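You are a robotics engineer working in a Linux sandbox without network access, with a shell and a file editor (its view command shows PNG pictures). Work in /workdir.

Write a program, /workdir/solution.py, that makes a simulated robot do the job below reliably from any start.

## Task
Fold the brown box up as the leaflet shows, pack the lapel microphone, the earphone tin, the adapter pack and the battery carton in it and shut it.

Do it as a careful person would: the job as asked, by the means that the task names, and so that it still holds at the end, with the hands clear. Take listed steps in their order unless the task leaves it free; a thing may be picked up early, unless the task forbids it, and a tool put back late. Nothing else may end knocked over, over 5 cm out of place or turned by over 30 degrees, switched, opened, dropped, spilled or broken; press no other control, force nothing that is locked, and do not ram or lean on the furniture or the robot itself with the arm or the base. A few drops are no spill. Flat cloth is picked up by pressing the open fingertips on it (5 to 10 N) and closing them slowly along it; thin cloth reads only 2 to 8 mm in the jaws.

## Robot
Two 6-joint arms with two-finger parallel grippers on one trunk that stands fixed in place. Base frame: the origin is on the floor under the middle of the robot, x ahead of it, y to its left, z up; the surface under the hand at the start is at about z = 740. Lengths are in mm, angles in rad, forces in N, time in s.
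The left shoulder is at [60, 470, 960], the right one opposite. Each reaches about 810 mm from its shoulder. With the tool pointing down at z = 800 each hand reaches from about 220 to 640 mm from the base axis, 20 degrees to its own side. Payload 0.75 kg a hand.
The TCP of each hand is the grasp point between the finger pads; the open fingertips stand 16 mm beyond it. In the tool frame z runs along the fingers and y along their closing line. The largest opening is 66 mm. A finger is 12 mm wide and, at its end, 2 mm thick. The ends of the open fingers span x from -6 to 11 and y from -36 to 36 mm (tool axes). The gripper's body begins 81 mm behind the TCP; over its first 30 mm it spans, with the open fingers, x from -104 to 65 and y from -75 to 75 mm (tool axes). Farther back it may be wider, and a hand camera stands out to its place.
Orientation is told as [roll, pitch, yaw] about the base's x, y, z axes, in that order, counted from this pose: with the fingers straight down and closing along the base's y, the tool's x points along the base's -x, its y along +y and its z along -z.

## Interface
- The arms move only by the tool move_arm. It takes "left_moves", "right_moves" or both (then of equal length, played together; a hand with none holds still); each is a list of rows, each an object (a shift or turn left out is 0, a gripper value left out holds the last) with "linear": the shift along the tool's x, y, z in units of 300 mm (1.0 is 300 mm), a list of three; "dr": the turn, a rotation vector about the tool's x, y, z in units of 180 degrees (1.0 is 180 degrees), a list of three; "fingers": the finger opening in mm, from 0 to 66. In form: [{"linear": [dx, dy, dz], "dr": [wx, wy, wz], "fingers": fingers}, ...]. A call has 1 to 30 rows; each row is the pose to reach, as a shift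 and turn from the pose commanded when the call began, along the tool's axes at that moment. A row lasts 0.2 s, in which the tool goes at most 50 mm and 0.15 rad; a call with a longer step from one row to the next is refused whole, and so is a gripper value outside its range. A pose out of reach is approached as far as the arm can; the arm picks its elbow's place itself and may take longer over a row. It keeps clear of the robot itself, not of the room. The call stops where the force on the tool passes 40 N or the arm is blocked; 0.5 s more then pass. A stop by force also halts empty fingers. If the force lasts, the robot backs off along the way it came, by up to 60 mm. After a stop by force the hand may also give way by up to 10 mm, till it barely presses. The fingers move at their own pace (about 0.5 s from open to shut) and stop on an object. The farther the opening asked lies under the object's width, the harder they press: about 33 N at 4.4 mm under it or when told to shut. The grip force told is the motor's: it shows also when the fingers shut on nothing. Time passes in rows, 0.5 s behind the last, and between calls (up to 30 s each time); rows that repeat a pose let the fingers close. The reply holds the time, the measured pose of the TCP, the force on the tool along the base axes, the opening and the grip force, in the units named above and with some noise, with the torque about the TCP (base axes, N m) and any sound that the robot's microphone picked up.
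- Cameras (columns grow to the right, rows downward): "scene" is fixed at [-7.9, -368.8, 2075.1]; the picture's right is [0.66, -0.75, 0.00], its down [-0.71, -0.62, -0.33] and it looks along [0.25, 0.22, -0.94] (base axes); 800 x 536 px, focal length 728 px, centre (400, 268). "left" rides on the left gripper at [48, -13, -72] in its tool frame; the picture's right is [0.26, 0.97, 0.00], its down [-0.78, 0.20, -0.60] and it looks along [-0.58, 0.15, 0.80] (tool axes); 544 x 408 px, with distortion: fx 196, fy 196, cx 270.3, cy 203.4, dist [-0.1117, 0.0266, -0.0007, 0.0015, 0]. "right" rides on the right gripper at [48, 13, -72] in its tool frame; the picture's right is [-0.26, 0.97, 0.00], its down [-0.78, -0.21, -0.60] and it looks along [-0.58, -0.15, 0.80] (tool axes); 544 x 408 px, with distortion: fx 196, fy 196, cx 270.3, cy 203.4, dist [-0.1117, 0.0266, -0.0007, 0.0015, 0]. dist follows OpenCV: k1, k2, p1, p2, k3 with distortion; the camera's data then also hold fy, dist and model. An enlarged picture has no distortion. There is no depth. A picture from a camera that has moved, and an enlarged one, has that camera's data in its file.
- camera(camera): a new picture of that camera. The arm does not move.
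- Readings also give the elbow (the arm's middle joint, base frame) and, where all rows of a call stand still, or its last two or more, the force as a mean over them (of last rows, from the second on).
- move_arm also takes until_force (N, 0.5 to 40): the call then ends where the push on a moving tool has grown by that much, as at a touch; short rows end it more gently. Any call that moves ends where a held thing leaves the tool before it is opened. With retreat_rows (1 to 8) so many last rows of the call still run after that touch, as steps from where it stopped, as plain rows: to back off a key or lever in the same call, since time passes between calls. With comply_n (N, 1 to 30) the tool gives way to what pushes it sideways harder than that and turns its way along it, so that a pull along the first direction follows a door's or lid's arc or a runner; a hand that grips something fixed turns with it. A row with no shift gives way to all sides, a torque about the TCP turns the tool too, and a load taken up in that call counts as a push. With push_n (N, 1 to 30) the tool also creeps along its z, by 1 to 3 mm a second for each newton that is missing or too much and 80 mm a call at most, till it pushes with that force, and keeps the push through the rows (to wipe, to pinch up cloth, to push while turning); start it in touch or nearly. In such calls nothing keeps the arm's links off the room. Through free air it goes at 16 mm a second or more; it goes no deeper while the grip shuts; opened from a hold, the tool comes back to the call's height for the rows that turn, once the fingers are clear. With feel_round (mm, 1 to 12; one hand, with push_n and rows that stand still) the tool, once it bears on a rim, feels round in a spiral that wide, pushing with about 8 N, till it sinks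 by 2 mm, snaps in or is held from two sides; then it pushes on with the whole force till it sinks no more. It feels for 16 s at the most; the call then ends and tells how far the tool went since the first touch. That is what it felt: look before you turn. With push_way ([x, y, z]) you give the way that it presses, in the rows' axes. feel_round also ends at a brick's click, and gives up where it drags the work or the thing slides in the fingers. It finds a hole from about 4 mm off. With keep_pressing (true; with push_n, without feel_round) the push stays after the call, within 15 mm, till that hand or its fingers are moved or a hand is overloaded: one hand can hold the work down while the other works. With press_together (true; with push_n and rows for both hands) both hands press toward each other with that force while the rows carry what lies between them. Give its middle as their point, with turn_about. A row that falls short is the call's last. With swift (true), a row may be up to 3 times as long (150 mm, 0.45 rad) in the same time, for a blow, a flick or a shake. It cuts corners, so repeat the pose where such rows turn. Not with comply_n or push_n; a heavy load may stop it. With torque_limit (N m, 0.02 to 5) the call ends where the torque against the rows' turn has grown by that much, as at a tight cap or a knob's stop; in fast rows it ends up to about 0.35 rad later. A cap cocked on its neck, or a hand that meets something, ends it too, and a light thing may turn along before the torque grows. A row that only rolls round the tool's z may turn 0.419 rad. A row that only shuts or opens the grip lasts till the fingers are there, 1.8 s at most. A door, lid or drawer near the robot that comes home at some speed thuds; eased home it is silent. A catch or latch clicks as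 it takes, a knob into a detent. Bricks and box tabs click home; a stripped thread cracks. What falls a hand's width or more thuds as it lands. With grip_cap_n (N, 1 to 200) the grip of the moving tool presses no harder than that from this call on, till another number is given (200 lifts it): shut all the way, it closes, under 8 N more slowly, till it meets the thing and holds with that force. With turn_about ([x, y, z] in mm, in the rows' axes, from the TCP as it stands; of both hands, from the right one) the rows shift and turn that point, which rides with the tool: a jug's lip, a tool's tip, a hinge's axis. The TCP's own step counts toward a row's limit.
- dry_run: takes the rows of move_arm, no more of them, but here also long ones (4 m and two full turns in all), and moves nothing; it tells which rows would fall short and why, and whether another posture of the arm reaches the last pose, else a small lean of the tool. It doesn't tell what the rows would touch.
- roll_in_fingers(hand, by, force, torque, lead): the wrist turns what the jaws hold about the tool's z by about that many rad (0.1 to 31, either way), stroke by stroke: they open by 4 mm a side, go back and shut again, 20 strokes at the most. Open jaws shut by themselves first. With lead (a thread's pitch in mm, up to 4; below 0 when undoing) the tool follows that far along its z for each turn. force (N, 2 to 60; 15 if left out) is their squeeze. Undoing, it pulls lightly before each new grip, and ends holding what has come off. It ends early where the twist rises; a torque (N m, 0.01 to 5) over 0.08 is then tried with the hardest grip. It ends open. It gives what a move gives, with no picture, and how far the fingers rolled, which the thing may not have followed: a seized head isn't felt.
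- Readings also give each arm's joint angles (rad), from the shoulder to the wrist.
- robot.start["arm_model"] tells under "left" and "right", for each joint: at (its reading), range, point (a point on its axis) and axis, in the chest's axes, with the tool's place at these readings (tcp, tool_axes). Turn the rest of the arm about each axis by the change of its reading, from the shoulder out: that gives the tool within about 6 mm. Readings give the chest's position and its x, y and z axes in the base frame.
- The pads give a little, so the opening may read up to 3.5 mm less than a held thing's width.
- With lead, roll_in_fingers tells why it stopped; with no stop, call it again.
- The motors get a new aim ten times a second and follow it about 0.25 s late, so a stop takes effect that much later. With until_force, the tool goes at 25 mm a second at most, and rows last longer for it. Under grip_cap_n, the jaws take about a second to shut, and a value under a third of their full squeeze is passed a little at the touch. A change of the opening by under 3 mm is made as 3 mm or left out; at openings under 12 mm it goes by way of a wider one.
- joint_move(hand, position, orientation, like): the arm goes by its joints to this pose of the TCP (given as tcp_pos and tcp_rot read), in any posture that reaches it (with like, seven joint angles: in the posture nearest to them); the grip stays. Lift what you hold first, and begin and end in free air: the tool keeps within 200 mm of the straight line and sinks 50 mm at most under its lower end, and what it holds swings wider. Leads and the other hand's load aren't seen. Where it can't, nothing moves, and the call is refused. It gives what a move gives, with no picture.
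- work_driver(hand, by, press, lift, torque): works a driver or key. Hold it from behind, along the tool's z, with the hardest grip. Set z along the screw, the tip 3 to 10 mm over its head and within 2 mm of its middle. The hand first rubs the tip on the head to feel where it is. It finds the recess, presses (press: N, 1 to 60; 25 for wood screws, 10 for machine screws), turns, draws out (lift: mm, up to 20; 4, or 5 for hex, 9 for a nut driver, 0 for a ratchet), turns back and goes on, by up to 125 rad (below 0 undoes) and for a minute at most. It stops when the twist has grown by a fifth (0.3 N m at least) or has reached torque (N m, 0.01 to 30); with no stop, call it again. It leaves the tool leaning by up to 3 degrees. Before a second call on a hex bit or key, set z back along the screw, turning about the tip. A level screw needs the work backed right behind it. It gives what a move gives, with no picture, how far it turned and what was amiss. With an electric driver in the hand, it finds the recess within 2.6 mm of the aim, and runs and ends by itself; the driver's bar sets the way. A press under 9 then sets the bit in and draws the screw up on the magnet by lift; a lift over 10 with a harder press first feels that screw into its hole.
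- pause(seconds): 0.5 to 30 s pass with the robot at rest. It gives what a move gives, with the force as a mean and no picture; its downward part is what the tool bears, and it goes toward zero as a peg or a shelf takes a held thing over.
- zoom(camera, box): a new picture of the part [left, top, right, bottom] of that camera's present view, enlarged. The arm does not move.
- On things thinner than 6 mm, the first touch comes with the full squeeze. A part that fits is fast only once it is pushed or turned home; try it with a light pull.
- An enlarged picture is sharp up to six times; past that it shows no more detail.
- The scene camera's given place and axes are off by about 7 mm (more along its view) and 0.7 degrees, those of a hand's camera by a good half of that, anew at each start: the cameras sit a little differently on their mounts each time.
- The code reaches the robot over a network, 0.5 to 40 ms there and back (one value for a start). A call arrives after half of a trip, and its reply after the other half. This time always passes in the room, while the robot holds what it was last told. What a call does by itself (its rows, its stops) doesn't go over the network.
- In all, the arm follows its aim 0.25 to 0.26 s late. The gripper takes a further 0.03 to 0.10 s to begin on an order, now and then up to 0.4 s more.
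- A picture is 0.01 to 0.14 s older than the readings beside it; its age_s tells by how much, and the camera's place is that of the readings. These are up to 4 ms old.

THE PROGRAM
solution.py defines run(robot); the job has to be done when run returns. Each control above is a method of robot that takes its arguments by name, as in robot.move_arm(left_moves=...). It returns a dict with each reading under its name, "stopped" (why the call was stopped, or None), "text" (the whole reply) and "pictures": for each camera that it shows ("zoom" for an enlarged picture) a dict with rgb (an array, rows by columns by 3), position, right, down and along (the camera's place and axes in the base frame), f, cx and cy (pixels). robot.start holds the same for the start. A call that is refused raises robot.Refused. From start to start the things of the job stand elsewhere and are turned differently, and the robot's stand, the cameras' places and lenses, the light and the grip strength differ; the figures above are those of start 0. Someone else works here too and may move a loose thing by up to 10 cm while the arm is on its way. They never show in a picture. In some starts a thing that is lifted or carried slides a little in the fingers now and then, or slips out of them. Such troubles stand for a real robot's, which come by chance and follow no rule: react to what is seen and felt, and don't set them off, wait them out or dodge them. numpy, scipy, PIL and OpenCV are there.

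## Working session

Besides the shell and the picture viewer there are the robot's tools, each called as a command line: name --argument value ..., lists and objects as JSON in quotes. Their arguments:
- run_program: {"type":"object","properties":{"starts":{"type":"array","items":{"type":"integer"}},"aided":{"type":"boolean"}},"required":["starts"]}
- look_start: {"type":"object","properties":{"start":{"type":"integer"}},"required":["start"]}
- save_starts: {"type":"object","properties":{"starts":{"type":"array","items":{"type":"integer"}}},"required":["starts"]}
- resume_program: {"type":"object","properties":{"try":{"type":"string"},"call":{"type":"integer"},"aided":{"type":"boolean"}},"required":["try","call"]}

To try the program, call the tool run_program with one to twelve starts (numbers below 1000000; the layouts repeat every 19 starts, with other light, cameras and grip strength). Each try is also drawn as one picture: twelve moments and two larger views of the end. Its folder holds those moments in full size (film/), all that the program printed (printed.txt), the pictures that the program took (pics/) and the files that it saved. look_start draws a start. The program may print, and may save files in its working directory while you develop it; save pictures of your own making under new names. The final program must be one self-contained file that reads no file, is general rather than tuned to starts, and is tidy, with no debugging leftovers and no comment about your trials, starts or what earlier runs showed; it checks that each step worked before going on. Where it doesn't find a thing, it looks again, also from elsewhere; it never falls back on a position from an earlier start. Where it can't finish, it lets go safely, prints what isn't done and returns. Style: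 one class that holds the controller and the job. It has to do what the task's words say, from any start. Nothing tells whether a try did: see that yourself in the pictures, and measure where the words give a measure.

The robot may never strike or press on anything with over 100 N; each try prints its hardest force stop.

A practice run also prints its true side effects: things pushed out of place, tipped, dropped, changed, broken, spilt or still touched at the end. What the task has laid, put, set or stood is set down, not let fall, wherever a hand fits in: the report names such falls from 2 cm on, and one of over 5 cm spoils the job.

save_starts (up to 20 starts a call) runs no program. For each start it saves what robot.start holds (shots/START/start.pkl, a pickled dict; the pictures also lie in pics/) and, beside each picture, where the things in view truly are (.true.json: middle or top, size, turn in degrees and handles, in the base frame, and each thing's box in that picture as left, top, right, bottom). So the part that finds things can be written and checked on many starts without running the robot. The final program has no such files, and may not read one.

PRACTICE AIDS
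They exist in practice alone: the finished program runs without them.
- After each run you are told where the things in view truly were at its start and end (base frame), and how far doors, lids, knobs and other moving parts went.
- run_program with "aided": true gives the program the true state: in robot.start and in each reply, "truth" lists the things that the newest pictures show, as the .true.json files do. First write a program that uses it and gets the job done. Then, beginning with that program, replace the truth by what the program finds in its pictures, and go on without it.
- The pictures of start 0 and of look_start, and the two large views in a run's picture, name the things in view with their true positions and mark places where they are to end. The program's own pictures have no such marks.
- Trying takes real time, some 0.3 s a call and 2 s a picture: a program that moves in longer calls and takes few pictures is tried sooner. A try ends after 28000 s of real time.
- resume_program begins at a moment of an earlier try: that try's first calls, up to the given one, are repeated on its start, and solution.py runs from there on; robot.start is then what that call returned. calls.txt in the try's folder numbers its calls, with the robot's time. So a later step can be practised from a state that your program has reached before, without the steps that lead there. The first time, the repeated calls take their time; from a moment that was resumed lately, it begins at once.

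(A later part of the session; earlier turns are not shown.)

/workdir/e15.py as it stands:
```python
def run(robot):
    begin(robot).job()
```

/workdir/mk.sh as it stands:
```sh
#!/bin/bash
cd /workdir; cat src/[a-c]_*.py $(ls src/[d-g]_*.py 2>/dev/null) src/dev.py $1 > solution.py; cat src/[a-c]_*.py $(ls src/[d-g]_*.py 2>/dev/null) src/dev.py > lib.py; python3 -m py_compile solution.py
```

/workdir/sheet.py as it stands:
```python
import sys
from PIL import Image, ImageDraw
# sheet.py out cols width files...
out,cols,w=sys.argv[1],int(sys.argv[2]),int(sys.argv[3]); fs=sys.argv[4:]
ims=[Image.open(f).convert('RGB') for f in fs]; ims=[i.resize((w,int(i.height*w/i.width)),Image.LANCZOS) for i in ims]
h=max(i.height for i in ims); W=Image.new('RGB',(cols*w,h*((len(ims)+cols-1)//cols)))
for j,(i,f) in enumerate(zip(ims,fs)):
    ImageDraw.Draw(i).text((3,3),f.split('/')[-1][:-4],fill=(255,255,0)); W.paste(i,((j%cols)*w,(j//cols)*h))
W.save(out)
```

run_program --starts '[1002,1003,1004,1005,1006,1007,1008,1009,1010,1011,1012,1013]' --aided false

```text
start 1002: the program ran to its end; ended at 1223 s after 697 calls; force stops 0; side effects: none; picture: runs/091_start1002/film.png
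truly, at the start (base frame, mm): brown box middle [427.0, 28.0, 741.0], turned -6.0 degrees; lapel microphone middle [560.0, -266.0, 754.0], turned -80.0 degrees; brown box inside top [427.0, 30.0, 743.0], turned -6.0 degrees; earphone tin middle [480.0, -276.0, 754.0], turned -83.0 degrees; adapter pack middle [405.0, -284.0, 754.0], turned -86.0 degrees; battery carton middle [339.0, -292.0, 753.0], turned -79.0 degrees; brown box left side middle [307.0, 42.0, 741.0], turned to 0.0 degrees (shut 90.0, open 0.0); brown box left back ear middle [320.0, 157.0, 741.0], turned to 0.0 degrees (shut 90.0, open 0.0); brown box left front ear middle [294.0, -75.0, 741.0], turned to -0.0 degrees (shut 90.0, open 0.0); goods tray middle [453.0, -279.0, 745.0], turned -83.0 degrees; brown box back wall middle [440.0, 144.0, 741.0], turned to -0.0 degrees (shut 90.0, open 0.0); brown box front wall middle [414.0, -87.0, 741.0], turned to -0.0 degrees (shut 90.0, open 0.0); brown box wall top middle [411.0, -115.0, 741.0], turned to -0.0 degrees (shut 90.0, open 0.0); brown box inner wall middle [408.0, -142.0, 741.0], turned to 0.0 degrees (shut 90.0, open 0.0); brown box left lid wing middle [343.0, 270.0, 741.0], turned to 0.0 degrees (shut 90.0, open 0.0); brown box right side middle [548.0, 14.0, 741.0], turned to 0.0 degrees (shut 90.0, open 0.0)
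truly, at the end (base frame, mm): brown box middle [445.0, -56.0, 741.0], turned 1.0 degrees; lapel microphone middle [479.0, -81.0, 753.0], turned -88.0 degrees; brown box inside top [445.0, -55.0, 743.0], turned 1.0 degrees; goods tray middle [453.0, -279.0, 745.0], turned -83.0 degrees
truly, parts that move: brown box left side turns from 90 (shut) to 0 (open) degrees: 0 at the start, 0 to 158 on the way, 89.7 at the end; brown box left back ear turns from 90 (shut) to 0 (open) degrees: 0 at the start, -69 to 146.1 on the way, 89.4 at the end; brown box left front ear turns from 90 (shut) to 0 (open) degrees: -0 at the start, -69.1 to 144.5 on the way, 89.6 at the end; brown box back wall turns from 90 (shut) to 0 (open) degrees: -0 at the start, -0.7 to 90.5 on the way, 87.6 at the end; brown box front wall turns from 90 (shut) to 0 (open) degrees: -0 at the start, -0.2 to 91.3 on the way, 89.5 at the end; brown box wall top turns from 90 (shut) to 0 (open) degrees: -0 at the start, -0 to 98.1 on the way, 82.7 at the end; brown box inner wall turns from 90 (shut) to 0 (open) degrees: 0 at the start, -0.2 to 110.2 on the way, 97.7 at the end; brown box left lid wing turns from 90 (shut) to 0 (open) degrees: 0 at the start, 0 to 151.9 on the way, 90 at the end
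The box is folded, packed and shut.

start 1003: the program ran to its end; ended at 1407 s after 797 calls; force stops 0; side effects: none; picture: runs/091_start1003/film.png
truly, at the start (base frame, mm): brown box middle [466.0, 5.0, 741.0], turned 2.0 degrees; lapel microphone middle [535.0, -276.0, 754.0], turned -93.0 degrees; brown box inside top [466.0, 7.0, 743.0], turned 2.0 degrees; earphone tin middle [454.0, -267.0, 754.0], turned -96.0 degrees; adapter pack middle [380.0, -260.0, 754.0], turned -99.0 degrees; battery carton middle [313.0, -253.0, 753.0], turned -92.0 degrees; brown box left side middle [345.0, 2.0, 741.0], turned to 0.0 degrees (shut 90.0, open 0.0); brown box left back ear middle [342.0, 117.0, 741.0], turned to 0.0 degrees (shut 90.0, open 0.0); brown box back wall middle [463.0, 121.0, 741.0], turned to -0.0 degrees (shut 90.0, open 0.0); brown box left lid wing middle [348.0, 232.0, 741.0], turned to 0.0 degrees (shut 90.0, open 0.0); brown box left front ear middle [348.0, -116.0, 741.0], turned to -0.0 degrees (shut 90.0, open 0.0); brown box lid middle [460.0, 232.0, 741.0], turned to 0.0 degrees (shut 90.0, open 0.0); brown box front wall middle [469.0, -111.0, 741.0], turned to -0.0 degrees (shut 90.0, open 0.0); brown box wall top middle [470.0, -139.0, 741.0], turned to -0.0 degrees (shut 90.0, open 0.0); goods tray middle [427.0, -265.0, 745.0], turned -96.0 degrees; brown box right back ear middle [584.0, 124.0, 741.0], turned to 0.0 degrees (shut 90.0, open 0.0)
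truly, at the end (base frame, mm): brown box middle [426.0, -49.0, 741.0], turned 2.0 degrees; lapel microphone middle [460.0, -74.0, 753.0], turned -89.0 degrees; brown box inside top [426.0, -48.0, 743.0], turned 2.0 degrees; goods tray middle [427.0, -265.0, 745.0], turned -96.0 degrees
truly, parts that move: brown box left side turns from 90 (shut) to 0 (open) degrees: 0 at the start, 0 to 154.1 on the way, 89.9 at the end; brown box left back ear turns from 90 (shut) to 0 (open) degrees: 0 at the start, -56.3 to 148.7 on the way, 89.4 at the end; brown box back wall turns from 90 (shut) to 0 (open) degrees: -0 at the start, -0.4 to 90.5 on the way, 87.5 at the end; brown box left lid wing turns from 90 (shut) to 0 (open) degrees: 0 at the start, 0 to 149 on the way, 88.5 at the end; brown box left front ear turns from 90 (shut) to 0 (open) degrees: -0 at the start, -56.4 to 144.2 on the way, 89.6 at the end; brown box lid turns from 90 (shut) to 0 (open) degrees: 0 at the start, -2.3 to 94.1 on the way, 94.1 at the end; brown box front wall turns from 90 (shut) to 0 (open) degrees: -0 at the start, -0.3 to 91 on the way, 89.5 at the end; brown box wall top turns from 90 (shut) to 0 (open) degrees: -0 at the start, -0 to 97.9 on the way, 80.2 at the end
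The box is folded, packed and shut.

start 1004: the program ran to its end; ended at 1245 s after 696 calls; force stops 0; side effects: none; picture: runs/091_start1004/film.png
truly, at the start (base frame, mm): brown box middle [407.0, -3.0, 741.0], turned 0.0 degrees; lapel microphone middle [562.0, -301.0, 754.0], turned -80.0 degrees; brown box inside top [407.0, -1.0, 743.0], turned 0.0 degrees; earphone tin middle [481.0, -311.0, 754.0], turned -83.0 degrees; adapter pack middle [407.0, -321.0, 754.0], turned -86.0 degrees; battery carton middle [340.0, -329.0, 753.0], turned -79.0 degrees; brown box left side middle [286.0, -4.0, 741.0], turned to 0.0 degrees (shut 90.0, open 0.0); brown box left front ear middle [287.0, -121.0, 741.0], turned to -0.0 degrees (shut 90.0, open 0.0); brown box left back ear middle [285.0, 112.0, 741.0], turned to 0.0 degrees (shut 90.0, open 0.0); brown box front wall middle [408.0, -119.0, 741.0], turned to -0.0 degrees (shut 90.0, open 0.0); brown box wall top middle [408.0, -147.0, 741.0], turned to -0.0 degrees (shut 90.0, open 0.0); brown box back wall middle [406.0, 113.0, 741.0], turned to -0.0 degrees (shut 90.0, open 0.0); brown box inner wall middle [408.0, -175.0, 741.0], turned to 0.0 degrees (shut 90.0, open 0.0); goods tray middle [454.0, -315.0, 745.0], turned -83.0 degrees; brown box right side middle [528.0, -2.0, 741.0], turned to 0.0 degrees (shut 90.0, open 0.0); brown box left lid wing middle [294.0, 227.0, 741.0], turned to 0.0 degrees (shut 90.0, open 0.0)
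truly, at the end (base frame, mm): brown box middle [431.0, -44.0, 741.0], turned 0.0 degrees; lapel microphone middle [466.0, -69.0, 753.0], turned -89.0 degrees; brown box inside top [431.0, -42.0, 743.0], turned 0.0 degrees; goods tray middle [455.0, -315.0, 745.0], turned -83.0 degrees
truly, parts that move: brown box left side turns from 90 (shut) to 0 (open) degrees: 0 at the start, 0 to 156.2 on the way, 89.3 at the end; brown box left front ear turns from 90 (shut) to 0 (open) degrees: -0 at the start, -63.6 to 143.2 on the way, 89.6 at the end; brown box left back ear turns from 90 (shut) to 0 (open) degrees: 0 at the start, -63.5 to 148.5 on the way, 89.4 at the end; brown box front wall turns from 90 (shut) to 0 (open) degrees: -0 at the start, -0.2 to 90.6 on the way, 89.5 at the end; brown box wall top turns from 90 (shut) to 0 (open) degrees: -0 at the start, -0 to 98.1 on the way, 80.2 at the end; brown box back wall turns from 90 (shut) to 0 (open) degrees: -0 at the start, -1.3 to 90.5 on the way, 87.5 at the end; brown box inner wall turns from 90 (shut) to 0 (open) degrees: 0 at the start, -0.1 to 109.6 on the way, 98.8 at the end; brown box right side turns from 90 (shut) to 0 (open) degrees: 0 at the start, 0 to 156.1 on the way, 90 at the end
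The box is folded, packed and shut.

start 1005: the program ran to its end; ended at 1271 s after 718 calls; force stops 0; side effects: none; picture: runs/091_start1005/film.png
truly, at the start (base frame, mm): brown box middle [439.0, 42.0, 741.0], turned -3.0 degrees; lapel microphone middle [587.0, -248.0, 754.0], turned -81.0 degrees; brown box inside top [439.0, 44.0, 743.0], turned -3.0 degrees; earphone tin middle [507.0, -257.0, 754.0], turned -84.0 degrees; adapter pack middle [432.0, -266.0, 754.0], turned -87.0 degrees; battery carton middle [366.0, -273.0, 753.0], turned -80.0 degrees; brown box left side middle [318.0, 48.0, 741.0], turned to 0.0 degrees (shut 90.0, open 0.0); goods tray middle [480.0, -260.0, 745.0], turned -84.0 degrees; brown box left back ear middle [324.0, 164.0, 741.0], turned to 0.0 degrees (shut 90.0, open 0.0); brown box back wall middle [445.0, 158.0, 741.0], turned to -0.0 degrees (shut 90.0, open 0.0); brown box left front ear middle [312.0, -69.0, 741.0], turned to -0.0 degrees (shut 90.0, open 0.0); brown box front wall middle [433.0, -74.0, 741.0], turned to -0.0 degrees (shut 90.0, open 0.0); brown box wall top middle [431.0, -102.0, 741.0], turned to -0.0 degrees (shut 90.0, open 0.0); brown box inner wall middle [430.0, -129.0, 741.0], turned to 0.0 degrees (shut 90.0, open 0.0); brown box left lid wing middle [340.0, 278.0, 741.0], turned to 0.0 degrees (shut 90.0, open 0.0); brown box right side middle [560.0, 36.0, 741.0], turned to 0.0 degrees (shut 90.0, open 0.0)
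truly, at the end (base frame, mm): brown box middle [433.0, -52.0, 741.0], turned 1.0 degrees; lapel microphone middle [466.0, -79.0, 753.0], turned -89.0 degrees; brown box inside top [433.0, -50.0, 743.0], turned 1.0 degrees; goods tray middle [480.0, -260.0, 745.0], turned -84.0 degrees
truly, parts that move: brown box left side turns from 90 (shut) to 0 (open) degrees: 0 at the start, 0 to 159.5 on the way, 89.8 at the end; brown box left back ear turns from 90 (shut) to 0 (open) degrees: 0 at the start, -74.2 to 147.3 on the way, 89.4 at the end; brown box back wall turns from 90 (shut) to 0 (open) degrees: -0 at the start, -0.2 to 90.5 on the way, 87.5 at the end; brown box left front ear turns from 90 (shut) to 0 (open) degrees: -0 at the start, -74.3 to 145.9 on the way, 89.6 at the end; brown box front wall turns from 90 (shut) to 0 (open) degrees: -0 at the start, -0.3 to 90.7 on the way, 89.5 at the end; brown box wall top turns from 90 (shut) to 0 (open) degrees: -0 at the start, -0.9 to 98 on the way, 81.9 at the end; brown box inner wall turns from 90 (shut) to 0 (open) degrees: 0 at the start, -0.3 to 99.8 on the way, 97.4 at the end; brown box left lid wing turns from 90 (shut) to 0 (open) degrees: 0 at the start, 0 to 152.5 on the way, 90.6 at the end
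Backing off: the earphone tin has been moved
The box is folded, packed and shut.

start 1006: the program ran to its end; ended at 1246 s after 655 calls; force stops 0; side effects: none; picture: runs/091_start1006/film.png
truly, at the start (base frame, mm): brown box middle [449.0, 56.0, 741.0], turned -4.0 degrees; lapel microphone middle [535.0, -300.0, 754.0], turned -100.0 degrees; brown box inside top [449.0, 58.0, 743.0], turned -4.0 degrees; earphone tin middle [456.0, -282.0, 754.0], turned -103.0 degrees; adapter pack middle [383.0, -265.0, 754.0], turned -106.0 degrees; battery carton middle [318.0, -250.0, 753.0], turned -99.0 degrees; brown box left side middle [328.0, 64.0, 741.0], turned to 0.0 degrees (shut 90.0, open 0.0); goods tray middle [430.0, -276.0, 745.0], turned -103.0 degrees; brown box left front ear middle [321.0, -53.0, 741.0], turned to -0.0 degrees (shut 90.0, open 0.0); brown box left back ear middle [336.0, 179.0, 741.0], turned to 0.0 degrees (shut 90.0, open 0.0); brown box front wall middle [442.0, -60.0, 741.0], turned to -0.0 degrees (shut 90.0, open 0.0); brown box back wall middle [457.0, 172.0, 741.0], turned to -0.0 degrees (shut 90.0, open 0.0); brown box wall top middle [440.0, -88.0, 741.0], turned to -0.0 degrees (shut 90.0, open 0.0); brown box inner wall middle [438.0, -115.0, 741.0], turned to 0.0 degrees (shut 90.0, open 0.0); brown box right side middle [570.0, 49.0, 741.0], turned to 0.0 degrees (shut 90.0, open 0.0); brown box right front ear middle [563.0, -69.0, 741.0], turned to -0.0 degrees (shut 90.0, open 0.0)
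truly, at the end (base frame, mm): brown box middle [432.0, -58.0, 741.0], turned -1.0 degrees; lapel microphone middle [535.0, -300.0, 754.0], turned -100.0 degrees; brown box inside top [432.0, -57.0, 743.0], turned -1.0 degrees; earphone tin middle [456.0, -282.0, 754.0], turned -103.0 degrees; adapter pack middle [383.0, -265.0, 754.0], turned -106.0 degrees; battery carton middle [318.0, -250.0, 753.0], turned -99.0 degrees; brown box lid flap middle [438.0, 213.0, 890.0], turned to 58.7 degrees (shut 90.0, open 0.0); goods tray middle [430.0, -276.0, 745.0], turned -103.0 degrees; brown box left lid wing middle [344.0, 137.0, 838.0], turned to 89.6 degrees (shut 90.0, open 0.0); brown box lid middle [436.0, 144.0, 820.0], turned to -0.4 degrees (shut 90.0, open 0.0)
truly, parts that move: brown box left side turns from 90 (shut) to 0 (open) degrees: 0 at the start, 0 to 159.4 on the way, 89.5 at the end; brown box left front ear turns from 90 (shut) to 0 (open) degrees: -0 at the start, -73.8 to 145.3 on the way, 89.6 at the end; brown box left back ear turns from 90 (shut) to 0 (open) degrees: 0 at the start, -73.8 to 146.5 on the way, 86.8 at the end; brown box front wall turns from 90 (shut) to 0 (open) degrees: -0 at the start, -0.2 to 90.7 on the way, 89.5 at the end; brown box back wall turns from 90 (shut) to 0 (open) degrees: -0 at the start, -0 to 90.5 on the way, 35.6 at the end; brown box wall top turns from 90 (shut) to 0 (open) degrees: -0 at the start, -0 to 97.9 on the way, 80.2 at the end; brown box inner wall turns from 90 (shut) to 0 (open) degrees: 0 at the start, -0.2 to 108.9 on the way, 98.9 at the end; brown box right side turns from 90 (shut) to 0 (open) degrees: 0 at the start, 0 to 153.5 on the way, 89.8 at the end
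Stopped: folding the flap didn't work. Not done: folding the lid's wings and flap; packing the goods; shutting the lid.

start 1007: the program ran to its end; ended at 1365 s after 769 calls; force stops 0; side effects: none; picture: runs/091_start1007/film.png
truly, at the start (base frame, mm): brown box middle [398.0, -14.0, 741.0], turned 16.0 degrees; lapel microphone middle [486.0, -363.0, 754.0], turned -101.0 degrees; brown box inside top [397.0, -12.0, 743.0], turned 16.0 degrees; earphone tin middle [408.0, -343.0, 754.0], turned -104.0 degrees; adapter pack middle [335.0, -324.0, 754.0], turned -107.0 degrees; battery carton middle [270.0, -308.0, 753.0], turned -100.0 degrees; brown box left side middle [281.0, -47.0, 741.0], turned to 0.0 degrees (shut 90.0, open 0.0); brown box left back ear middle [250.0, 65.0, 741.0], turned to 0.0 degrees (shut 90.0, open 0.0); brown box left front ear middle [313.0, -160.0, 741.0], turned to -0.0 degrees (shut 90.0, open 0.0); brown box back wall middle [366.0, 98.0, 741.0], turned to -0.0 degrees (shut 90.0, open 0.0); brown box front wall middle [429.0, -126.0, 741.0], turned to -0.0 degrees (shut 90.0, open 0.0); goods tray middle [381.0, -336.0, 745.0], turned -104.0 degrees; brown box wall top middle [437.0, -153.0, 741.0], turned to -0.0 degrees (shut 90.0, open 0.0); brown box inner wall middle [444.0, -179.0, 741.0], turned to 0.0 degrees (shut 90.0, open 0.0); brown box left lid wing middle [228.0, 178.0, 741.0], turned to 0.0 degrees (shut 90.0, open 0.0); brown box right side middle [514.0, 19.0, 741.0], turned to 0.0 degrees (shut 90.0, open 0.0)
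truly, at the end (base frame, mm): brown box middle [431.0, -56.0, 741.0], turned 1.0 degrees; lapel microphone middle [467.0, -83.0, 753.0], turned -89.0 degrees; brown box inside top [431.0, -54.0, 743.0], turned 1.0 degrees; goods tray middle [381.0, -336.0, 745.0], turned -104.0 degrees
truly, parts that move: brown box left side turns from 90 (shut) to 0 (open) degrees: 0 at the start, 0 to 147.3 on the way, 90.5 at the end; brown box left back ear turns from 90 (shut) to 0 (open) degrees: 0 at the start, -29.8 to 146.4 on the way, 89.5 at the end; brown box left front ear turns from 90 (shut) to 0 (open) degrees: -0 at the start, -29.9 to 144.7 on the way, 89.6 at the end; brown box back wall turns from 90 (shut) to 0 (open) degrees: -0 at the start, -0.2 to 90.5 on the way, 87.5 at the end; brown box front wall turns from 90 (shut) to 0 (open) degrees: -0 at the start, -0.3 to 94.3 on the way, 89.4 at the end; brown box wall top turns from 90 (shut) to 0 (open) degrees: -0 at the start, -0 to 97.7 on the way, 84.1 at the end; brown box inner wall turns from 90 (shut) to 0 (open) degrees: 0 at the start, -0.1 to 96.6 on the way, 95.1 at the end; brown box left lid wing turns from 90 (shut) to 0 (open) degrees: 0 at the start, -0.3 to 151.4 on the way, 89.9 at the end
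The box is folded, packed and shut.

start 1008: the program ran to its end; ended at 1429 s after 798 calls; force stops 0; side effects: none; picture: runs/091_start1008/film.png
truly, at the start (base frame, mm): brown box middle [440.0, 44.0, 741.0], turned -10.0 degrees; lapel microphone middle [540.0, -281.0, 754.0], turned -82.0 degrees; brown box inside top [440.0, 45.0, 743.0], turned -10.0 degrees; earphone tin middle [459.0, -288.0, 754.0], turned -85.0 degrees; adapter pack middle [384.0, -295.0, 754.0], turned -88.0 degrees; battery carton middle [318.0, -302.0, 753.0], turned -81.0 degrees; brown box left side middle [321.0, 64.0, 741.0], turned to 0.0 degrees (shut 90.0, open 0.0); brown box left front ear middle [301.0, -52.0, 741.0], turned to -0.0 degrees (shut 90.0, open 0.0); brown box left back ear middle [340.0, 178.0, 741.0], turned to 0.0 degrees (shut 90.0, open 0.0); brown box front wall middle [420.0, -71.0, 741.0], turned to -0.0 degrees (shut 90.0, open 0.0); brown box wall top middle [416.0, -99.0, 741.0], turned to -0.0 degrees (shut 90.0, open 0.0); goods tray middle [432.0, -291.0, 745.0], turned -85.0 degrees; brown box inner wall middle [411.0, -126.0, 741.0], turned to 0.0 degrees (shut 90.0, open 0.0); brown box back wall middle [460.0, 158.0, 741.0], turned to -0.0 degrees (shut 90.0, open 0.0); brown box right side middle [559.0, 23.0, 741.0], turned to 0.0 degrees (shut 90.0, open 0.0); brown box left lid wing middle [369.0, 290.0, 741.0], turned to 0.0 degrees (shut 90.0, open 0.0)
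truly, at the end (base frame, mm): brown box middle [429.0, -56.0, 741.0], turned 0.0 degrees; brown box inside top [429.0, -54.0, 743.0], turned 0.0 degrees; goods tray middle [432.0, -291.0, 745.0], turned -85.0 degrees
truly, parts that move: brown box left side turns from 90 (shut) to 0 (open) degrees: 0 at the start, 0 to 158.3 on the way, 89.5 at the end; brown box left front ear turns from 90 (shut) to 0 (open) degrees: -0 at the start, -70 to 148 on the way, 89.6 at the end; brown box left back ear turns from 90 (shut) to 0 (open) degrees: 0 at the start, -70 to 147.9 on the way, 89.4 at the end; brown box front wall turns from 90 (shut) to 0 (open) degrees: -0 at the start, -0.3 to 91.3 on the way, 89.4 at the end; brown box wall top turns from 90 (shut) to 0 (open) degrees: -0 at the start, -0.2 to 97.3 on the way, 84.6 at the end; brown box inner wall turns from 90 (shut) to 0 (open) degrees: 0 at the start, -0.3 to 108.9 on the way, 94.5 at the end; brown box back wall turns from 90 (shut) to 0 (open) degrees: -0 at the start, -0.8 to 90.5 on the way, 87.5 at the end; brown box right side turns from 90 (shut) to 0 (open) degrees: 0 at the start, 0 to 148.3 on the way, 89.6 at the end
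Backing off: stopped in row 6 (right hand): the held thing left the tool; the commanded pose is now the measured one
The box is folded, packed and shut.

start 1009: the program ran to its end; ended at 1301 s after 727 calls; force stops 0; side effects: none; picture: runs/091_start1009/film.png
truly, at the start (base frame, mm): brown box middle [436.0, 49.0, 741.0], turned 1.0 degrees; lapel microphone middle [528.0, -280.0, 754.0], turned -84.0 degrees; brown box inside top [436.0, 51.0, 743.0], turned 1.0 degrees; earphone tin middle [447.0, -283.0, 754.0], turned -87.0 degrees; adapter pack middle [372.0, -287.0, 754.0], turned -90.0 degrees; battery carton middle [305.0, -290.0, 753.0], turned -83.0 degrees; brown box left side middle [314.0, 47.0, 741.0], turned to 0.0 degrees (shut 90.0, open 0.0); brown box left front ear middle [317.0, -71.0, 741.0], turned to -0.0 degrees (shut 90.0, open 0.0); brown box left back ear middle [312.0, 163.0, 741.0], turned to 0.0 degrees (shut 90.0, open 0.0); brown box front wall middle [438.0, -67.0, 741.0], turned to -0.0 degrees (shut 90.0, open 0.0); brown box back wall middle [433.0, 166.0, 741.0], turned to -0.0 degrees (shut 90.0, open 0.0); goods tray middle [420.0, -285.0, 745.0], turned -87.0 degrees; brown box wall top middle [439.0, -95.0, 741.0], turned to -0.0 degrees (shut 90.0, open 0.0); brown box inner wall middle [439.0, -122.0, 741.0], turned to 0.0 degrees (shut 90.0, open 0.0); brown box right side middle [557.0, 52.0, 741.0], turned to 0.0 degrees (shut 90.0, open 0.0); brown box left lid wing middle [320.0, 278.0, 741.0], turned to 0.0 degrees (shut 90.0, open 0.0)
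truly, at the end (base frame, mm): brown box middle [432.0, -52.0, 741.0], turned 1.0 degrees; brown box inside top [432.0, -50.0, 743.0], turned 1.0 degrees; goods tray middle [420.0, -285.0, 745.0], turned -87.0 degrees
truly, parts that move: brown box left side turns from 90 (shut) to 0 (open) degrees: 0 at the start, 0 to 156.9 on the way, 90.5 at the end; brown box left front ear turns from 90 (shut) to 0 (open) degrees: -0 at the start, -66.2 to 144.6 on the way, 89.6 at the end; brown box left back ear turns from 90 (shut) to 0 (open) degrees: 0 at the start, -66.2 to 147.1 on the way, 89.5 at the end; brown box front wall turns from 90 (shut) to 0 (open) degrees: -0 at the start, -0.2 to 90.6 on the way, 89.5 at the end; brown box back wall turns from 90 (shut) to 0 (open) degrees: -0 at the start, -0.8 to 90.5 on the way, 87.5 at the end; brown box wall top turns from 90 (shut) to 0 (open) degrees: -0 at the start, -0.6 to 98.2 on the way, 80.8 at the end; brown box inner wall turns from 90 (shut) to 0 (open) degrees: 0 at the start, -0.3 to 102.3 on the way, 98.3 at the end; brown box right side turns from 90 (shut) to 0 (open) degrees: 0 at the start, 0 to 154 on the way, 89.8 at the end
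The box is folded, packed and shut.

start 1010: the program ran to its end; ended at 1322 s after 744 calls; force stops 0; side effects: none; picture: runs/091_start1010/film.png
truly, at the start (base frame, mm): brown box middle [486.0, 36.0, 741.0], turned -11.0 degrees; lapel microphone middle [630.0, -289.0, 754.0], turned -85.0 degrees; brown box inside top [487.0, 38.0, 743.0], turned -11.0 degrees; earphone tin middle [549.0, -292.0, 754.0], turned -88.0 degrees; adapter pack middle [474.0, -295.0, 754.0], turned -91.0 degrees; battery carton middle [407.0, -298.0, 753.0], turned -84.0 degrees; brown box left side middle [368.0, 59.0, 741.0], turned to 0.0 degrees (shut 90.0, open 0.0); goods tray middle [522.0, -293.0, 745.0], turned -88.0 degrees; brown box left front ear middle [345.0, -56.0, 741.0], turned to -0.0 degrees (shut 90.0, open 0.0); brown box left back ear middle [390.0, 173.0, 741.0], turned to 0.0 degrees (shut 90.0, open 0.0); brown box inner wall middle [454.0, -133.0, 741.0], turned to 0.0 degrees (shut 90.0, open 0.0); brown box front wall middle [464.0, -78.0, 741.0], turned to -0.0 degrees (shut 90.0, open 0.0); brown box wall top middle [459.0, -106.0, 741.0], turned to -0.0 degrees (shut 90.0, open 0.0); brown box back wall middle [509.0, 150.0, 741.0], turned to -0.0 degrees (shut 90.0, open 0.0); brown box left lid wing middle [421.0, 283.0, 741.0], turned to 0.0 degrees (shut 90.0, open 0.0); brown box right side middle [605.0, 13.0, 741.0], turned to 0.0 degrees (shut 90.0, open 0.0)
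truly, at the end (base frame, mm): brown box middle [431.0, -57.0, 741.0], turned 0.0 degrees; brown box inside top [431.0, -55.0, 743.0], turned 0.0 degrees; goods tray middle [522.0, -293.0, 745.0], turned -88.0 degrees
truly, parts that move: brown box left side turns from 90 (shut) to 0 (open) degrees: 0 at the start, 0 to 159.6 on the way, 89.9 at the end; brown box left front ear turns from 90 (shut) to 0 (open) degrees: -0 at the start, -74.3 to 143.2 on the way, 89.6 at the end; brown box left back ear turns from 90 (shut) to 0 (open) degrees: 0 at the start, -74.3 to 144.4 on the way, 89.4 at the end; brown box inner wall turns from 90 (shut) to 0 (open) degrees: 0 at the start, -0.3 to 108.6 on the way, 97.5 at the end; brown box front wall turns from 90 (shut) to 0 (open) degrees: -0 at the start, -0.3 to 90.7 on the way, 89.5 at the end; brown box wall top turns from 90 (shut) to 0 (open) degrees: -0 at the start, -0.4 to 97.7 on the way, 81.6 at the end; brown box back wall turns from 90 (shut) to 0 (open) degrees: -0 at the start, -0.5 to 90.5 on the way, 87.5 at the end; brown box left lid wing turns from 90 (shut) to 0 (open) degrees: 0 at the start, 0 to 151.9 on the way, 90.4 at the end
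The box is folded, packed and shut.

start 1011: the program ran to its end; ended at 1657 s after 834 calls; force stops 0; side effects: none; picture: runs/091_start1011/film.png
truly, at the start (base frame, mm): brown box middle [445.0, 37.0, 741.0], turned -2.0 degrees; lapel microphone middle [551.0, -291.0, 754.0], turned -91.0 degrees; brown box inside top [445.0, 38.0, 743.0], turned -2.0 degrees; earphone tin middle [470.0, -286.0, 754.0], turned -94.0 degrees; adapter pack middle [396.0, -281.0, 754.0], turned -97.0 degrees; battery carton middle [329.0, -276.0, 753.0], turned -90.0 degrees; brown box left side middle [324.0, 40.0, 741.0], turned to 0.0 degrees (shut 90.0, open 0.0); goods tray middle [444.0, -284.0, 745.0], turned -94.0 degrees; brown box left front ear middle [321.0, -77.0, 741.0], turned to -0.0 degrees (shut 90.0, open 0.0); brown box left back ear middle [328.0, 156.0, 741.0], turned to 0.0 degrees (shut 90.0, open 0.0); brown box front wall middle [442.0, -80.0, 741.0], turned to -0.0 degrees (shut 90.0, open 0.0); brown box wall top middle [441.0, -107.0, 741.0], turned to -0.0 degrees (shut 90.0, open 0.0); brown box inner wall middle [440.0, -135.0, 741.0], turned to 0.0 degrees (shut 90.0, open 0.0); brown box back wall middle [449.0, 153.0, 741.0], turned to -0.0 degrees (shut 90.0, open 0.0); brown box left lid wing middle [341.0, 271.0, 741.0], turned to 0.0 degrees (shut 90.0, open 0.0); brown box right side middle [566.0, 33.0, 741.0], turned to 0.0 degrees (shut 90.0, open 0.0)
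truly, at the end (base frame, mm): brown box middle [428.0, -48.0, 741.0], turned 0.0 degrees; brown box inside top [428.0, -46.0, 743.0], turned 0.0 degrees
truly, parts that move: brown box left side turns from 90 (shut) to 0 (open) degrees: 0 at the start, 0 to 158.5 on the way, 89.9 at the end; brown box left front ear turns from 90 (shut) to 0 (open) degrees: -0 at the start, -70.7 to 143.3 on the way, 89.6 at the end; brown box left back ear turns from 90 (shut) to 0 (open) degrees: 0 at the start, -70.6 to 147.1 on the way, 89.4 at the end; brown box front wall turns from 90 (shut) to 0 (open) degrees: -0 at the start, -0.2 to 90.6 on the way, 89.5 at the end; brown box wall top turns from 90 (shut) to 0 (open) degrees: -0 at the start, -0 to 98 on the way, 80.9 at the end; brown box inner wall turns from 90 (shut) to 0 (open) degrees: 0 at the start, -0.2 to 100.3 on the way, 98.1 at the end; brown box back wall turns from 90 (shut) to 0 (open) degrees: -0 at the start, -0.6 to 90.5 on the way, 87.5 at the end; brown box left lid wing turns from 90 (shut) to 0 (open) degrees: 0 at the start, -0.1 to 151.6 on the way, 90.1 at the end
The box is folded, packed and shut.

start 1012: the program ran to its end; ended at 1691 s after 865 calls; force stops 0; side effects: none; picture: runs/091_start1012/film.png
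truly, at the start (base frame, mm): brown box middle [454.0, 42.0, 741.0], turned 6.0 degrees; lapel microphone middle [523.0, -265.0, 754.0], turned -86.0 degrees; brown box inside top [453.0, 43.0, 743.0], turned 6.0 degrees; earphone tin middle [442.0, -267.0, 754.0], turned -89.0 degrees; adapter pack middle [367.0, -269.0, 754.0], turned -92.0 degrees; battery carton middle [300.0, -270.0, 753.0], turned -85.0 degrees; goods tray middle [415.0, -268.0, 745.0], turned -89.0 degrees; brown box left side middle [333.0, 29.0, 741.0], turned to 0.0 degrees (shut 90.0, open 0.0); brown box left front ear middle [346.0, -88.0, 741.0], turned to -0.0 degrees (shut 90.0, open 0.0); brown box left back ear middle [321.0, 144.0, 741.0], turned to 0.0 degrees (shut 90.0, open 0.0); brown box front wall middle [466.0, -74.0, 741.0], turned to -0.0 degrees (shut 90.0, open 0.0); brown box wall top middle [469.0, -102.0, 741.0], turned to -0.0 degrees (shut 90.0, open 0.0); brown box back wall middle [441.0, 157.0, 741.0], turned to -0.0 degrees (shut 90.0, open 0.0); brown box inner wall middle [472.0, -129.0, 741.0], turned to 0.0 degrees (shut 90.0, open 0.0); brown box right side middle [574.0, 55.0, 741.0], turned to 0.0 degrees (shut 90.0, open 0.0); brown box left lid wing middle [318.0, 259.0, 741.0], turned to 0.0 degrees (shut 90.0, open 0.0)
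truly, at the end (base frame, mm): brown box middle [428.0, -52.0, 741.0], turned -1.0 degrees; brown box inside top [428.0, -50.0, 743.0], turned -1.0 degrees
truly, parts that move: brown box left side turns from 90 (shut) to 0 (open) degrees: 0 at the start, 0 to 157.2 on the way, 89.7 at the end; brown box left front ear turns from 90 (shut) to 0 (open) degrees: -0 at the start, -66.5 to 143.5 on the way, 89.6 at the end; brown box left back ear turns from 90 (shut) to 0 (open) degrees: 0 at the start, -66.5 to 148.7 on the way, 89.4 at the end; brown box front wall turns from 90 (shut) to 0 (open) degrees: -0 at the start, -0.3 to 90.6 on the way, 89.5 at the end; brown box wall top turns from 90 (shut) to 0 (open) degrees: -0 at the start, -0 to 97.9 on the way, 82.1 at the end; brown box back wall turns from 90 (shut) to 0 (open) degrees: -0 at the start, -0 to 90.5 on the way, 87.5 at the end; brown box inner wall turns from 90 (shut) to 0 (open) degrees: 0 at the start, -0.4 to 98.8 on the way, 96.9 at the end; brown box right side turns from 90 (shut) to 0 (open) degrees: 0 at the start, 0 to 156.1 on the way, 89.8 at the end
Backing off: the battery carton has been moved
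The box is folded, packed and shut.

start 1013: the program ran to its end; ended at 1338 s after 764 calls; force stops 0; side effects: none; picture: runs/091_start1013/film.png
truly, at the start (base frame, mm): brown box middle [469.0, -11.0, 741.0], turned -10.0 degrees; lapel microphone middle [556.0, -283.0, 754.0], turned -93.0 degrees; brown box inside top [469.0, -9.0, 743.0], turned -10.0 degrees; earphone tin middle [476.0, -273.0, 754.0], turned -96.0 degrees; adapter pack middle [401.0, -265.0, 754.0], turned -99.0 degrees; battery carton middle [335.0, -257.0, 753.0], turned -92.0 degrees; brown box left side middle [349.0, 11.0, 741.0], turned to 0.0 degrees (shut 90.0, open 0.0); brown box left back ear middle [370.0, 124.0, 741.0], turned to 0.0 degrees (shut 90.0, open 0.0); brown box left front ear middle [329.0, -105.0, 741.0], turned to -0.0 degrees (shut 90.0, open 0.0); brown box back wall middle [489.0, 104.0, 741.0], turned to -0.0 degrees (shut 90.0, open 0.0); brown box front wall middle [448.0, -125.0, 741.0], turned to -0.0 degrees (shut 90.0, open 0.0); brown box wall top middle [443.0, -153.0, 741.0], turned to -0.0 degrees (shut 90.0, open 0.0); brown box inner wall middle [438.0, -180.0, 741.0], turned to 0.0 degrees (shut 90.0, open 0.0); brown box left lid wing middle [400.0, 236.0, 741.0], turned to 0.0 degrees (shut 90.0, open 0.0); goods tray middle [449.0, -270.0, 745.0], turned -96.0 degrees; brown box right side middle [588.0, -32.0, 741.0], turned to 0.0 degrees (shut 90.0, open 0.0)
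truly, at the end (base frame, mm): brown box middle [435.0, -54.0, 741.0], turned 0.0 degrees; lapel microphone middle [470.0, -79.0, 753.0], turned -89.0 degrees; brown box inside top [435.0, -52.0, 743.0], turned 0.0 degrees; goods tray middle [449.0, -270.0, 745.0], turned -96.0 degrees
truly, parts that move: brown box left side turns from 90 (shut) to 0 (open) degrees: 0 at the start, 0 to 158 on the way, 90.4 at the end; brown box left back ear turns from 90 (shut) to 0 (open) degrees: 0 at the start, -69.4 to 145.3 on the way, 89.5 at the end; brown box left front ear turns from 90 (shut) to 0 (open) degrees: -0 at the start, -69.4 to 142.6 on the way, 89.6 at the end; brown box back wall turns from 90 (shut) to 0 (open) degrees: -0 at the start, -0.6 to 90.5 on the way, 87.5 at the end; brown box front wall turns from 90 (shut) to 0 (open) degrees: -0 at the start, -0.2 to 90.6 on the way, 89.5 at the end; brown box wall top turns from 90 (shut) to 0 (open) degrees: -0 at the start, -0 to 98.1 on the way, 81 at the end; brown box inner wall turns from 90 (shut) to 0 (open) degrees: 0 at the start, -0.2 to 109.5 on the way, 98 at the end; brown box left lid wing turns from 90 (shut) to 0 (open) degrees: 0 at the start, 0 to 152.6 on the way, 90.7 at the end
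The box is folded, packed and shut.
```

```bash
cd /workdir && cp solution.py tmp/final_091.py && ls runs/091_start1006 runs/091_start1006/film && ls runs/091_start1006/pics | tail -30 && tail -5 runs/091_start1006/calls.txt | cut -c1-200; grep -n "zoom\|camera" runs/091_start1006/calls.txt | tail -32 | cut -c1-150
```

```text
runs/091_start1006:
calls.txt
film
film.png
pics
printed.txt
solution.py

runs/091_start1006/film:
00_0s.png
01_43s.png
02_77s.png
03_142s.png
04_209s.png
05_300s.png
06_419s.png
07_582s.png
08_760s.png
09_948s.png
10_1108s.png
11_1246s.png
595_zoom.json
595_zoom.png
599_zoom.json
599_zoom.png
615_zoom.json
615_zoom.png
617_zoom.json
617_zoom.png
621_zoom.json
621_zoom.png
637_zoom.json
637_zoom.png
640_zoom.json
640_zoom.png
644_zoom.json
644_zoom.png
659_zoom.json
659_zoom.png
661_zoom.json
661_zoom.png
665_zoom.json
665_zoom.png
681_zoom.json
681_zoom.png
683_zoom.json
683_zoom.png
687_zoom.json
687_zoom.png
703_zoom.json
703_zoom.png
651 1241.2 s move_arm
652 1242.3 s move_arm
653 1243.2 s move_arm
654 1244.0 s move_arm
655 1245.5 s move_arm
436:436 780.5 s zoom
438:438 784.8 s zoom
442:442 788.8 s zoom
444:444 792.9 s zoom
458:458 821.8 s zoom
460:460 825.9 s zoom
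464:464 830.0 s zoom
475:475 863.9 s zoom
477:477 868.4 s zoom
481:481 872.6 s zoom
497:497 912.9 s zoom
499:499 917.2 s zoom
503:503 921.5 s zoom
519:519 960.6 s zoom
521:521 965.0 s zoom
525:525 969.4 s zoom
541:541 1010.1 s zoom
543:543 1014.5 s zoom
547:547 1018.8 s zoom
562:562 1057.0 s zoom
564:564 1061.5 s zoom
568:568 1065.5 s zoom
584:584 1102.9 s zoom
586:586 1107.5 s zoom
590:590 1111.7 s zoom
605:605 1147.0 s zoom
607:607 1151.6 s zoom
611:611 1155.9 s zoom
626:626 1191.2 s zoom
628:628 1195.9 s zoom
632:632 1200.2 s zoom
647:647 1235.7 s zoom
```

View /workdir/runs/091_start1006/film.png

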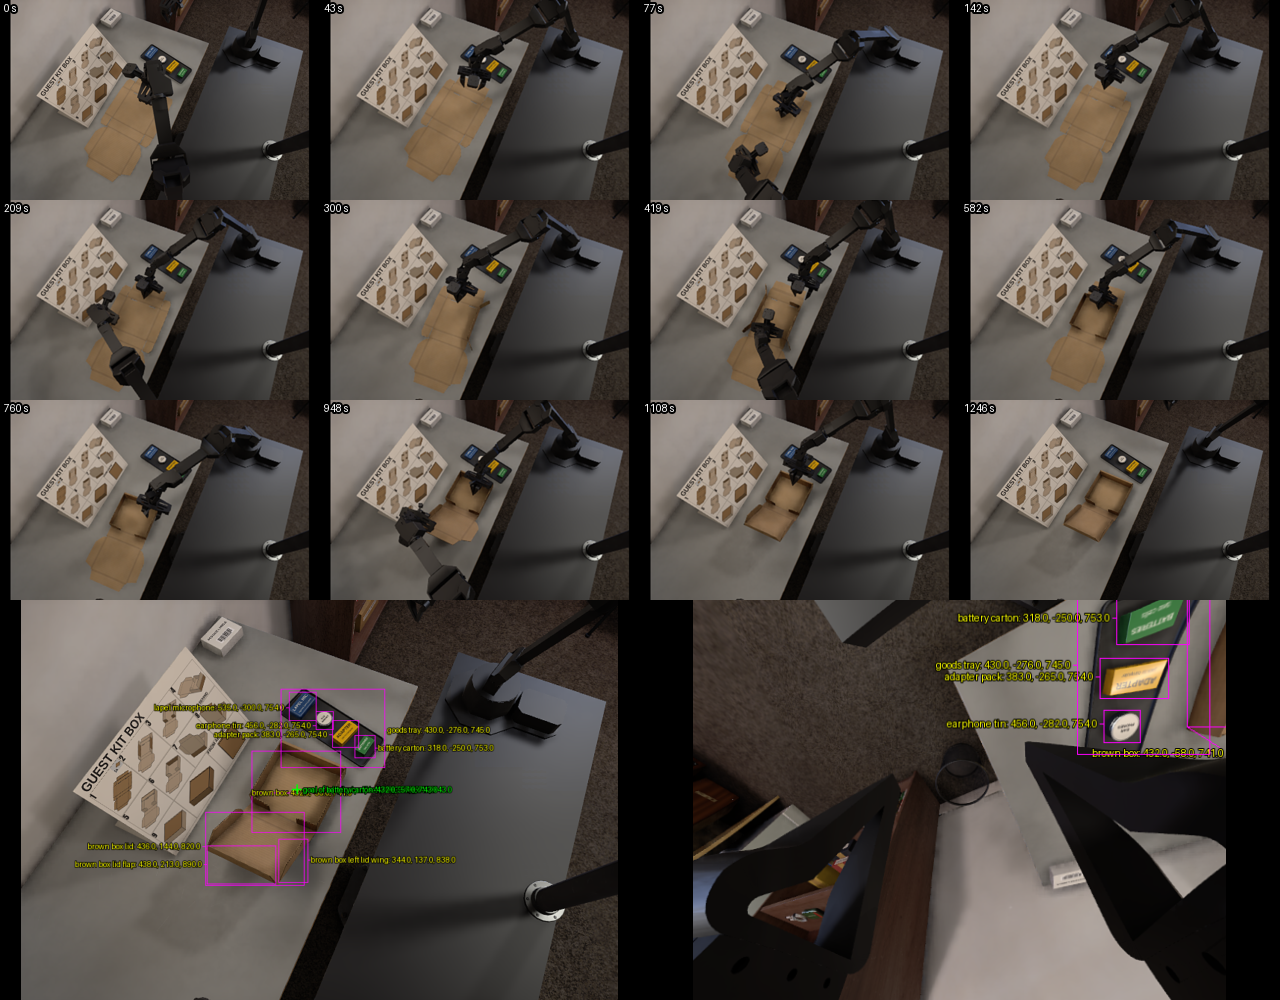

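```bash
cd /workdir && ./mk.sh e15.py && python3 sheet.py tmp/a.png 2 640 runs/091_start1006/pics/615_zoom.png runs/091_start1006/pics/703_zoom.png; cat replay.py
```

```text
import sys,glob,re,os,pickle,numpy as np,importlib
from multiprocessing import Pool
import lib, lib_old
from edges import pic_of
ROOM={}
def packer(L,f):
    d=pickle.load(open(f,'rb')); b=L.BoxPacker.__new__(L.BoxPacker); b.table_edge,b.leaflet=d['lines']; b.zero={h:np.zeros(6) for h in L.HANDS}
    b.read_joints=lambda h:d['joints'][h]; b.scene_camera=d['camera'] if 'dist' not in d['pic'] else None; b.brown_room=None
    if L is lib:
        r=os.path.dirname(f)
        if r not in ROOM:
            w=pickle.load(open(sorted(glob.glob(r+'/w_*flat.pkl'))[0],'rb')); p=pic_of(sorted(glob.glob(r+'/pics/*_scene.png'))[2])
            c=L.BoxPacker.__new__(L.BoxPacker); c.zero=b.zero; c.read_joints=lambda h:w['joints'][h]; c.scene_camera=w['camera']; c.box=w['box']; c.angle=dict.fromkeys(L.FOLDS,0.0); c.brown_room=None; c.scene=p
            c.robot=type('R',(),{'camera':staticmethod(lambda camera:{'pictures':{'scene':p}})}); c.learn_room(); ROOM[r]=c
        c=ROOM[r]; b.table_edge,b.leaflet,b.brown_room,b.scene=c.table_edge,c.leaflet,c.brown_room,c.scene
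    return d,b
def one(f):
    out=[]
    for L in (lib_old,lib):
        d,b=packer(L,f)
        if 'true' not in d: return None
        ev=b.evidence(d['pic'],d['camera']); g=d['guesses']
        loose=[k for k in L.FOLDS if k not in d['locked'] and any(abs(x[k])>1.5 for x in g)]
        box,ang=L.fit_box(d['pic'],d['camera'],ev,d['before'],g,loose); B,A=d['true']
        e={k:round(ang[k]-v) for k,v in A.items() if k in loose and abs(ang[k]-v)>5}
        out.append((round(L.apart(box,B)[0],1),round(np.degrees(L.apart(box,B)[1]),1),round(L.misfit(d['pic'],d['camera'],ev,box,ang),2),e))
    return f,out
def firsts(r):
    fs=sorted(glob.glob(r+'/w_*.pkl')); N=[int(os.path.basename(f)[2:5]) for f in fs]
    return [f for f,n,m in zip(fs,N,[-20]+N) if n-m>9]
if __name__=='__main__':
    step=int(sys.argv[1])
    for r in sys.argv[2:]:
        with Pool(2) as P: R=[x for x in P.map(one,firsts(r)[::step]) if x]
        print(r,len(R),*[f"pos {np.mean([x[1][i][0] for x in R]):.1f}/{max(x[1][i][0] for x in R)} fit {max(x[1][i][2] for x in R)} bad {sum(len(x[1][i][3]) for x in R)} |" for i in (0,1)],flush=True)
        for f,o in R:
            if o[1][0]>4.5 or o[1][2]>0.035 or o[1][3]: print('    ',os.path.basename(f)[2:-4],*o[0],'->',*o[1])
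```

View /workdir/tmp/a.png

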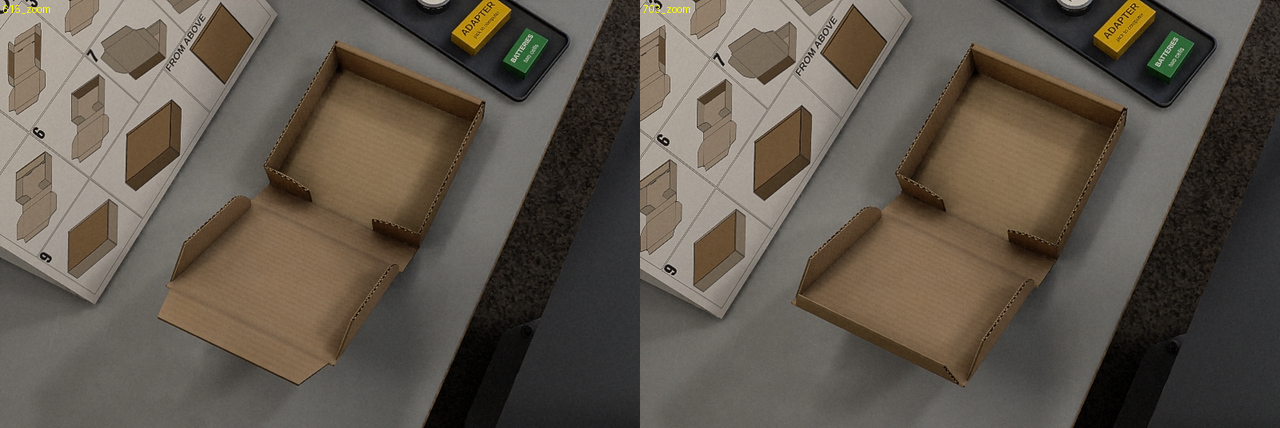

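run_program --starts '[1006]' --aided true

```text
start 1006: the program ran to its end; ended at 1372 s after 769 calls; force stops 1, the hardest at 40 N; side effects: none; picture: runs/092_start1006/film.png
truly, at the start (base frame, mm): brown box middle [449.0, 56.0, 741.0], turned -4.0 degrees; lapel microphone middle [535.0, -300.0, 754.0], turned -100.0 degrees; brown box inside top [449.0, 58.0, 743.0], turned -4.0 degrees; earphone tin middle [456.0, -282.0, 754.0], turned -103.0 degrees; adapter pack middle [383.0, -265.0, 754.0], turned -106.0 degrees; battery carton middle [318.0, -250.0, 753.0], turned -99.0 degrees; brown box left side middle [328.0, 64.0, 741.0], turned to 0.0 degrees (shut 90.0, open 0.0); goods tray middle [430.0, -276.0, 745.0], turned -103.0 degrees; brown box left front ear middle [321.0, -53.0, 741.0], turned to -0.0 degrees (shut 90.0, open 0.0); brown box left back ear middle [336.0, 179.0, 741.0], turned to 0.0 degrees (shut 90.0, open 0.0); brown box front wall middle [442.0, -60.0, 741.0], turned to -0.0 degrees (shut 90.0, open 0.0); brown box back wall middle [457.0, 172.0, 741.0], turned to -0.0 degrees (shut 90.0, open 0.0); brown box wall top middle [440.0, -88.0, 741.0], turned to -0.0 degrees (shut 90.0, open 0.0); brown box inner wall middle [438.0, -115.0, 741.0], turned to 0.0 degrees (shut 90.0, open 0.0); brown box right side middle [570.0, 49.0, 741.0], turned to 0.0 degrees (shut 90.0, open 0.0); brown box right front ear middle [563.0, -69.0, 741.0], turned to -0.0 degrees (shut 90.0, open 0.0)
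truly, at the end (base frame, mm): brown box middle [440.0, 173.0, 741.0], turned -5.0 degrees; lapel microphone middle [535.0, -300.0, 754.0], turned -100.0 degrees; brown box inside top [440.0, 175.0, 743.0], turned -5.0 degrees; earphone tin middle [456.0, -282.0, 754.0], turned -103.0 degrees; adapter pack middle [383.0, -265.0, 754.0], turned -106.0 degrees; battery carton middle [318.0, -250.0, 753.0], turned -99.0 degrees; brown box left lid wing middle [351.0, 413.0, 742.0], turned to 0.3 degrees (shut 90.0, open 0.0); brown box lid flap middle [471.0, 506.0, 742.0], turned to 0.1 degrees (shut 90.0, open 0.0); brown box lid middle [461.0, 400.0, 742.0], turned to -0.0 degrees (shut 90.0, open 0.0); brown box left back ear middle [378.0, 269.0, 767.0], turned to 86.1 degrees (shut 90.0, open 0.0); brown box back wall middle [451.0, 289.0, 742.0], turned to 0.0 degrees (shut 90.0, open 0.0); brown box right lid wing middle [572.0, 392.0, 742.0], turned to 0.1 degrees (shut 90.0, open 0.0); goods tray middle [430.0, -276.0, 745.0], turned -103.0 degrees; brown box right back ear middle [519.0, 256.0, 768.0], turned to 86.4 degrees (shut 90.0, open 0.0); brown box left side middle [343.0, 182.0, 766.0], turned to 87.2 degrees (shut 90.0, open 0.0)
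truly, parts that move: brown box left side turns from 90 (shut) to 0 (open) degrees: 0 at the start, 0 to 157.4 on the way, 87.2 at the end; brown box left front ear turns from 90 (shut) to 0 (open) degrees: -0 at the start, -66.9 to 146.5 on the way, 85.2 at the end; brown box left back ear turns from 90 (shut) to 0 (open) degrees: 0 at the start, -66.8 to 147.5 on the way, 86.1 at the end; brown box front wall turns from 90 (shut) to 0 (open) degrees: -0 at the start, -0.3 to 44.5 on the way, 22.3 at the end; brown box back wall turns from 90 (shut) to 0 (open) degrees: -0 at the start, -0.3 to 0.7 on the way, 0 at the end; brown box wall top turns from 90 (shut) to 0 (open) degrees: -0 at the start, -1.4 to 11.9 on the way, 1.4 at the end; brown box inner wall turns from 90 (shut) to 0 (open) degrees: 0 at the start, -0.2 to 60.7 on the way, 33.9 at the end; brown box right side turns from 90 (shut) to 0 (open) degrees: 0 at the start, 0 to 152 on the way, 86 at the end
```

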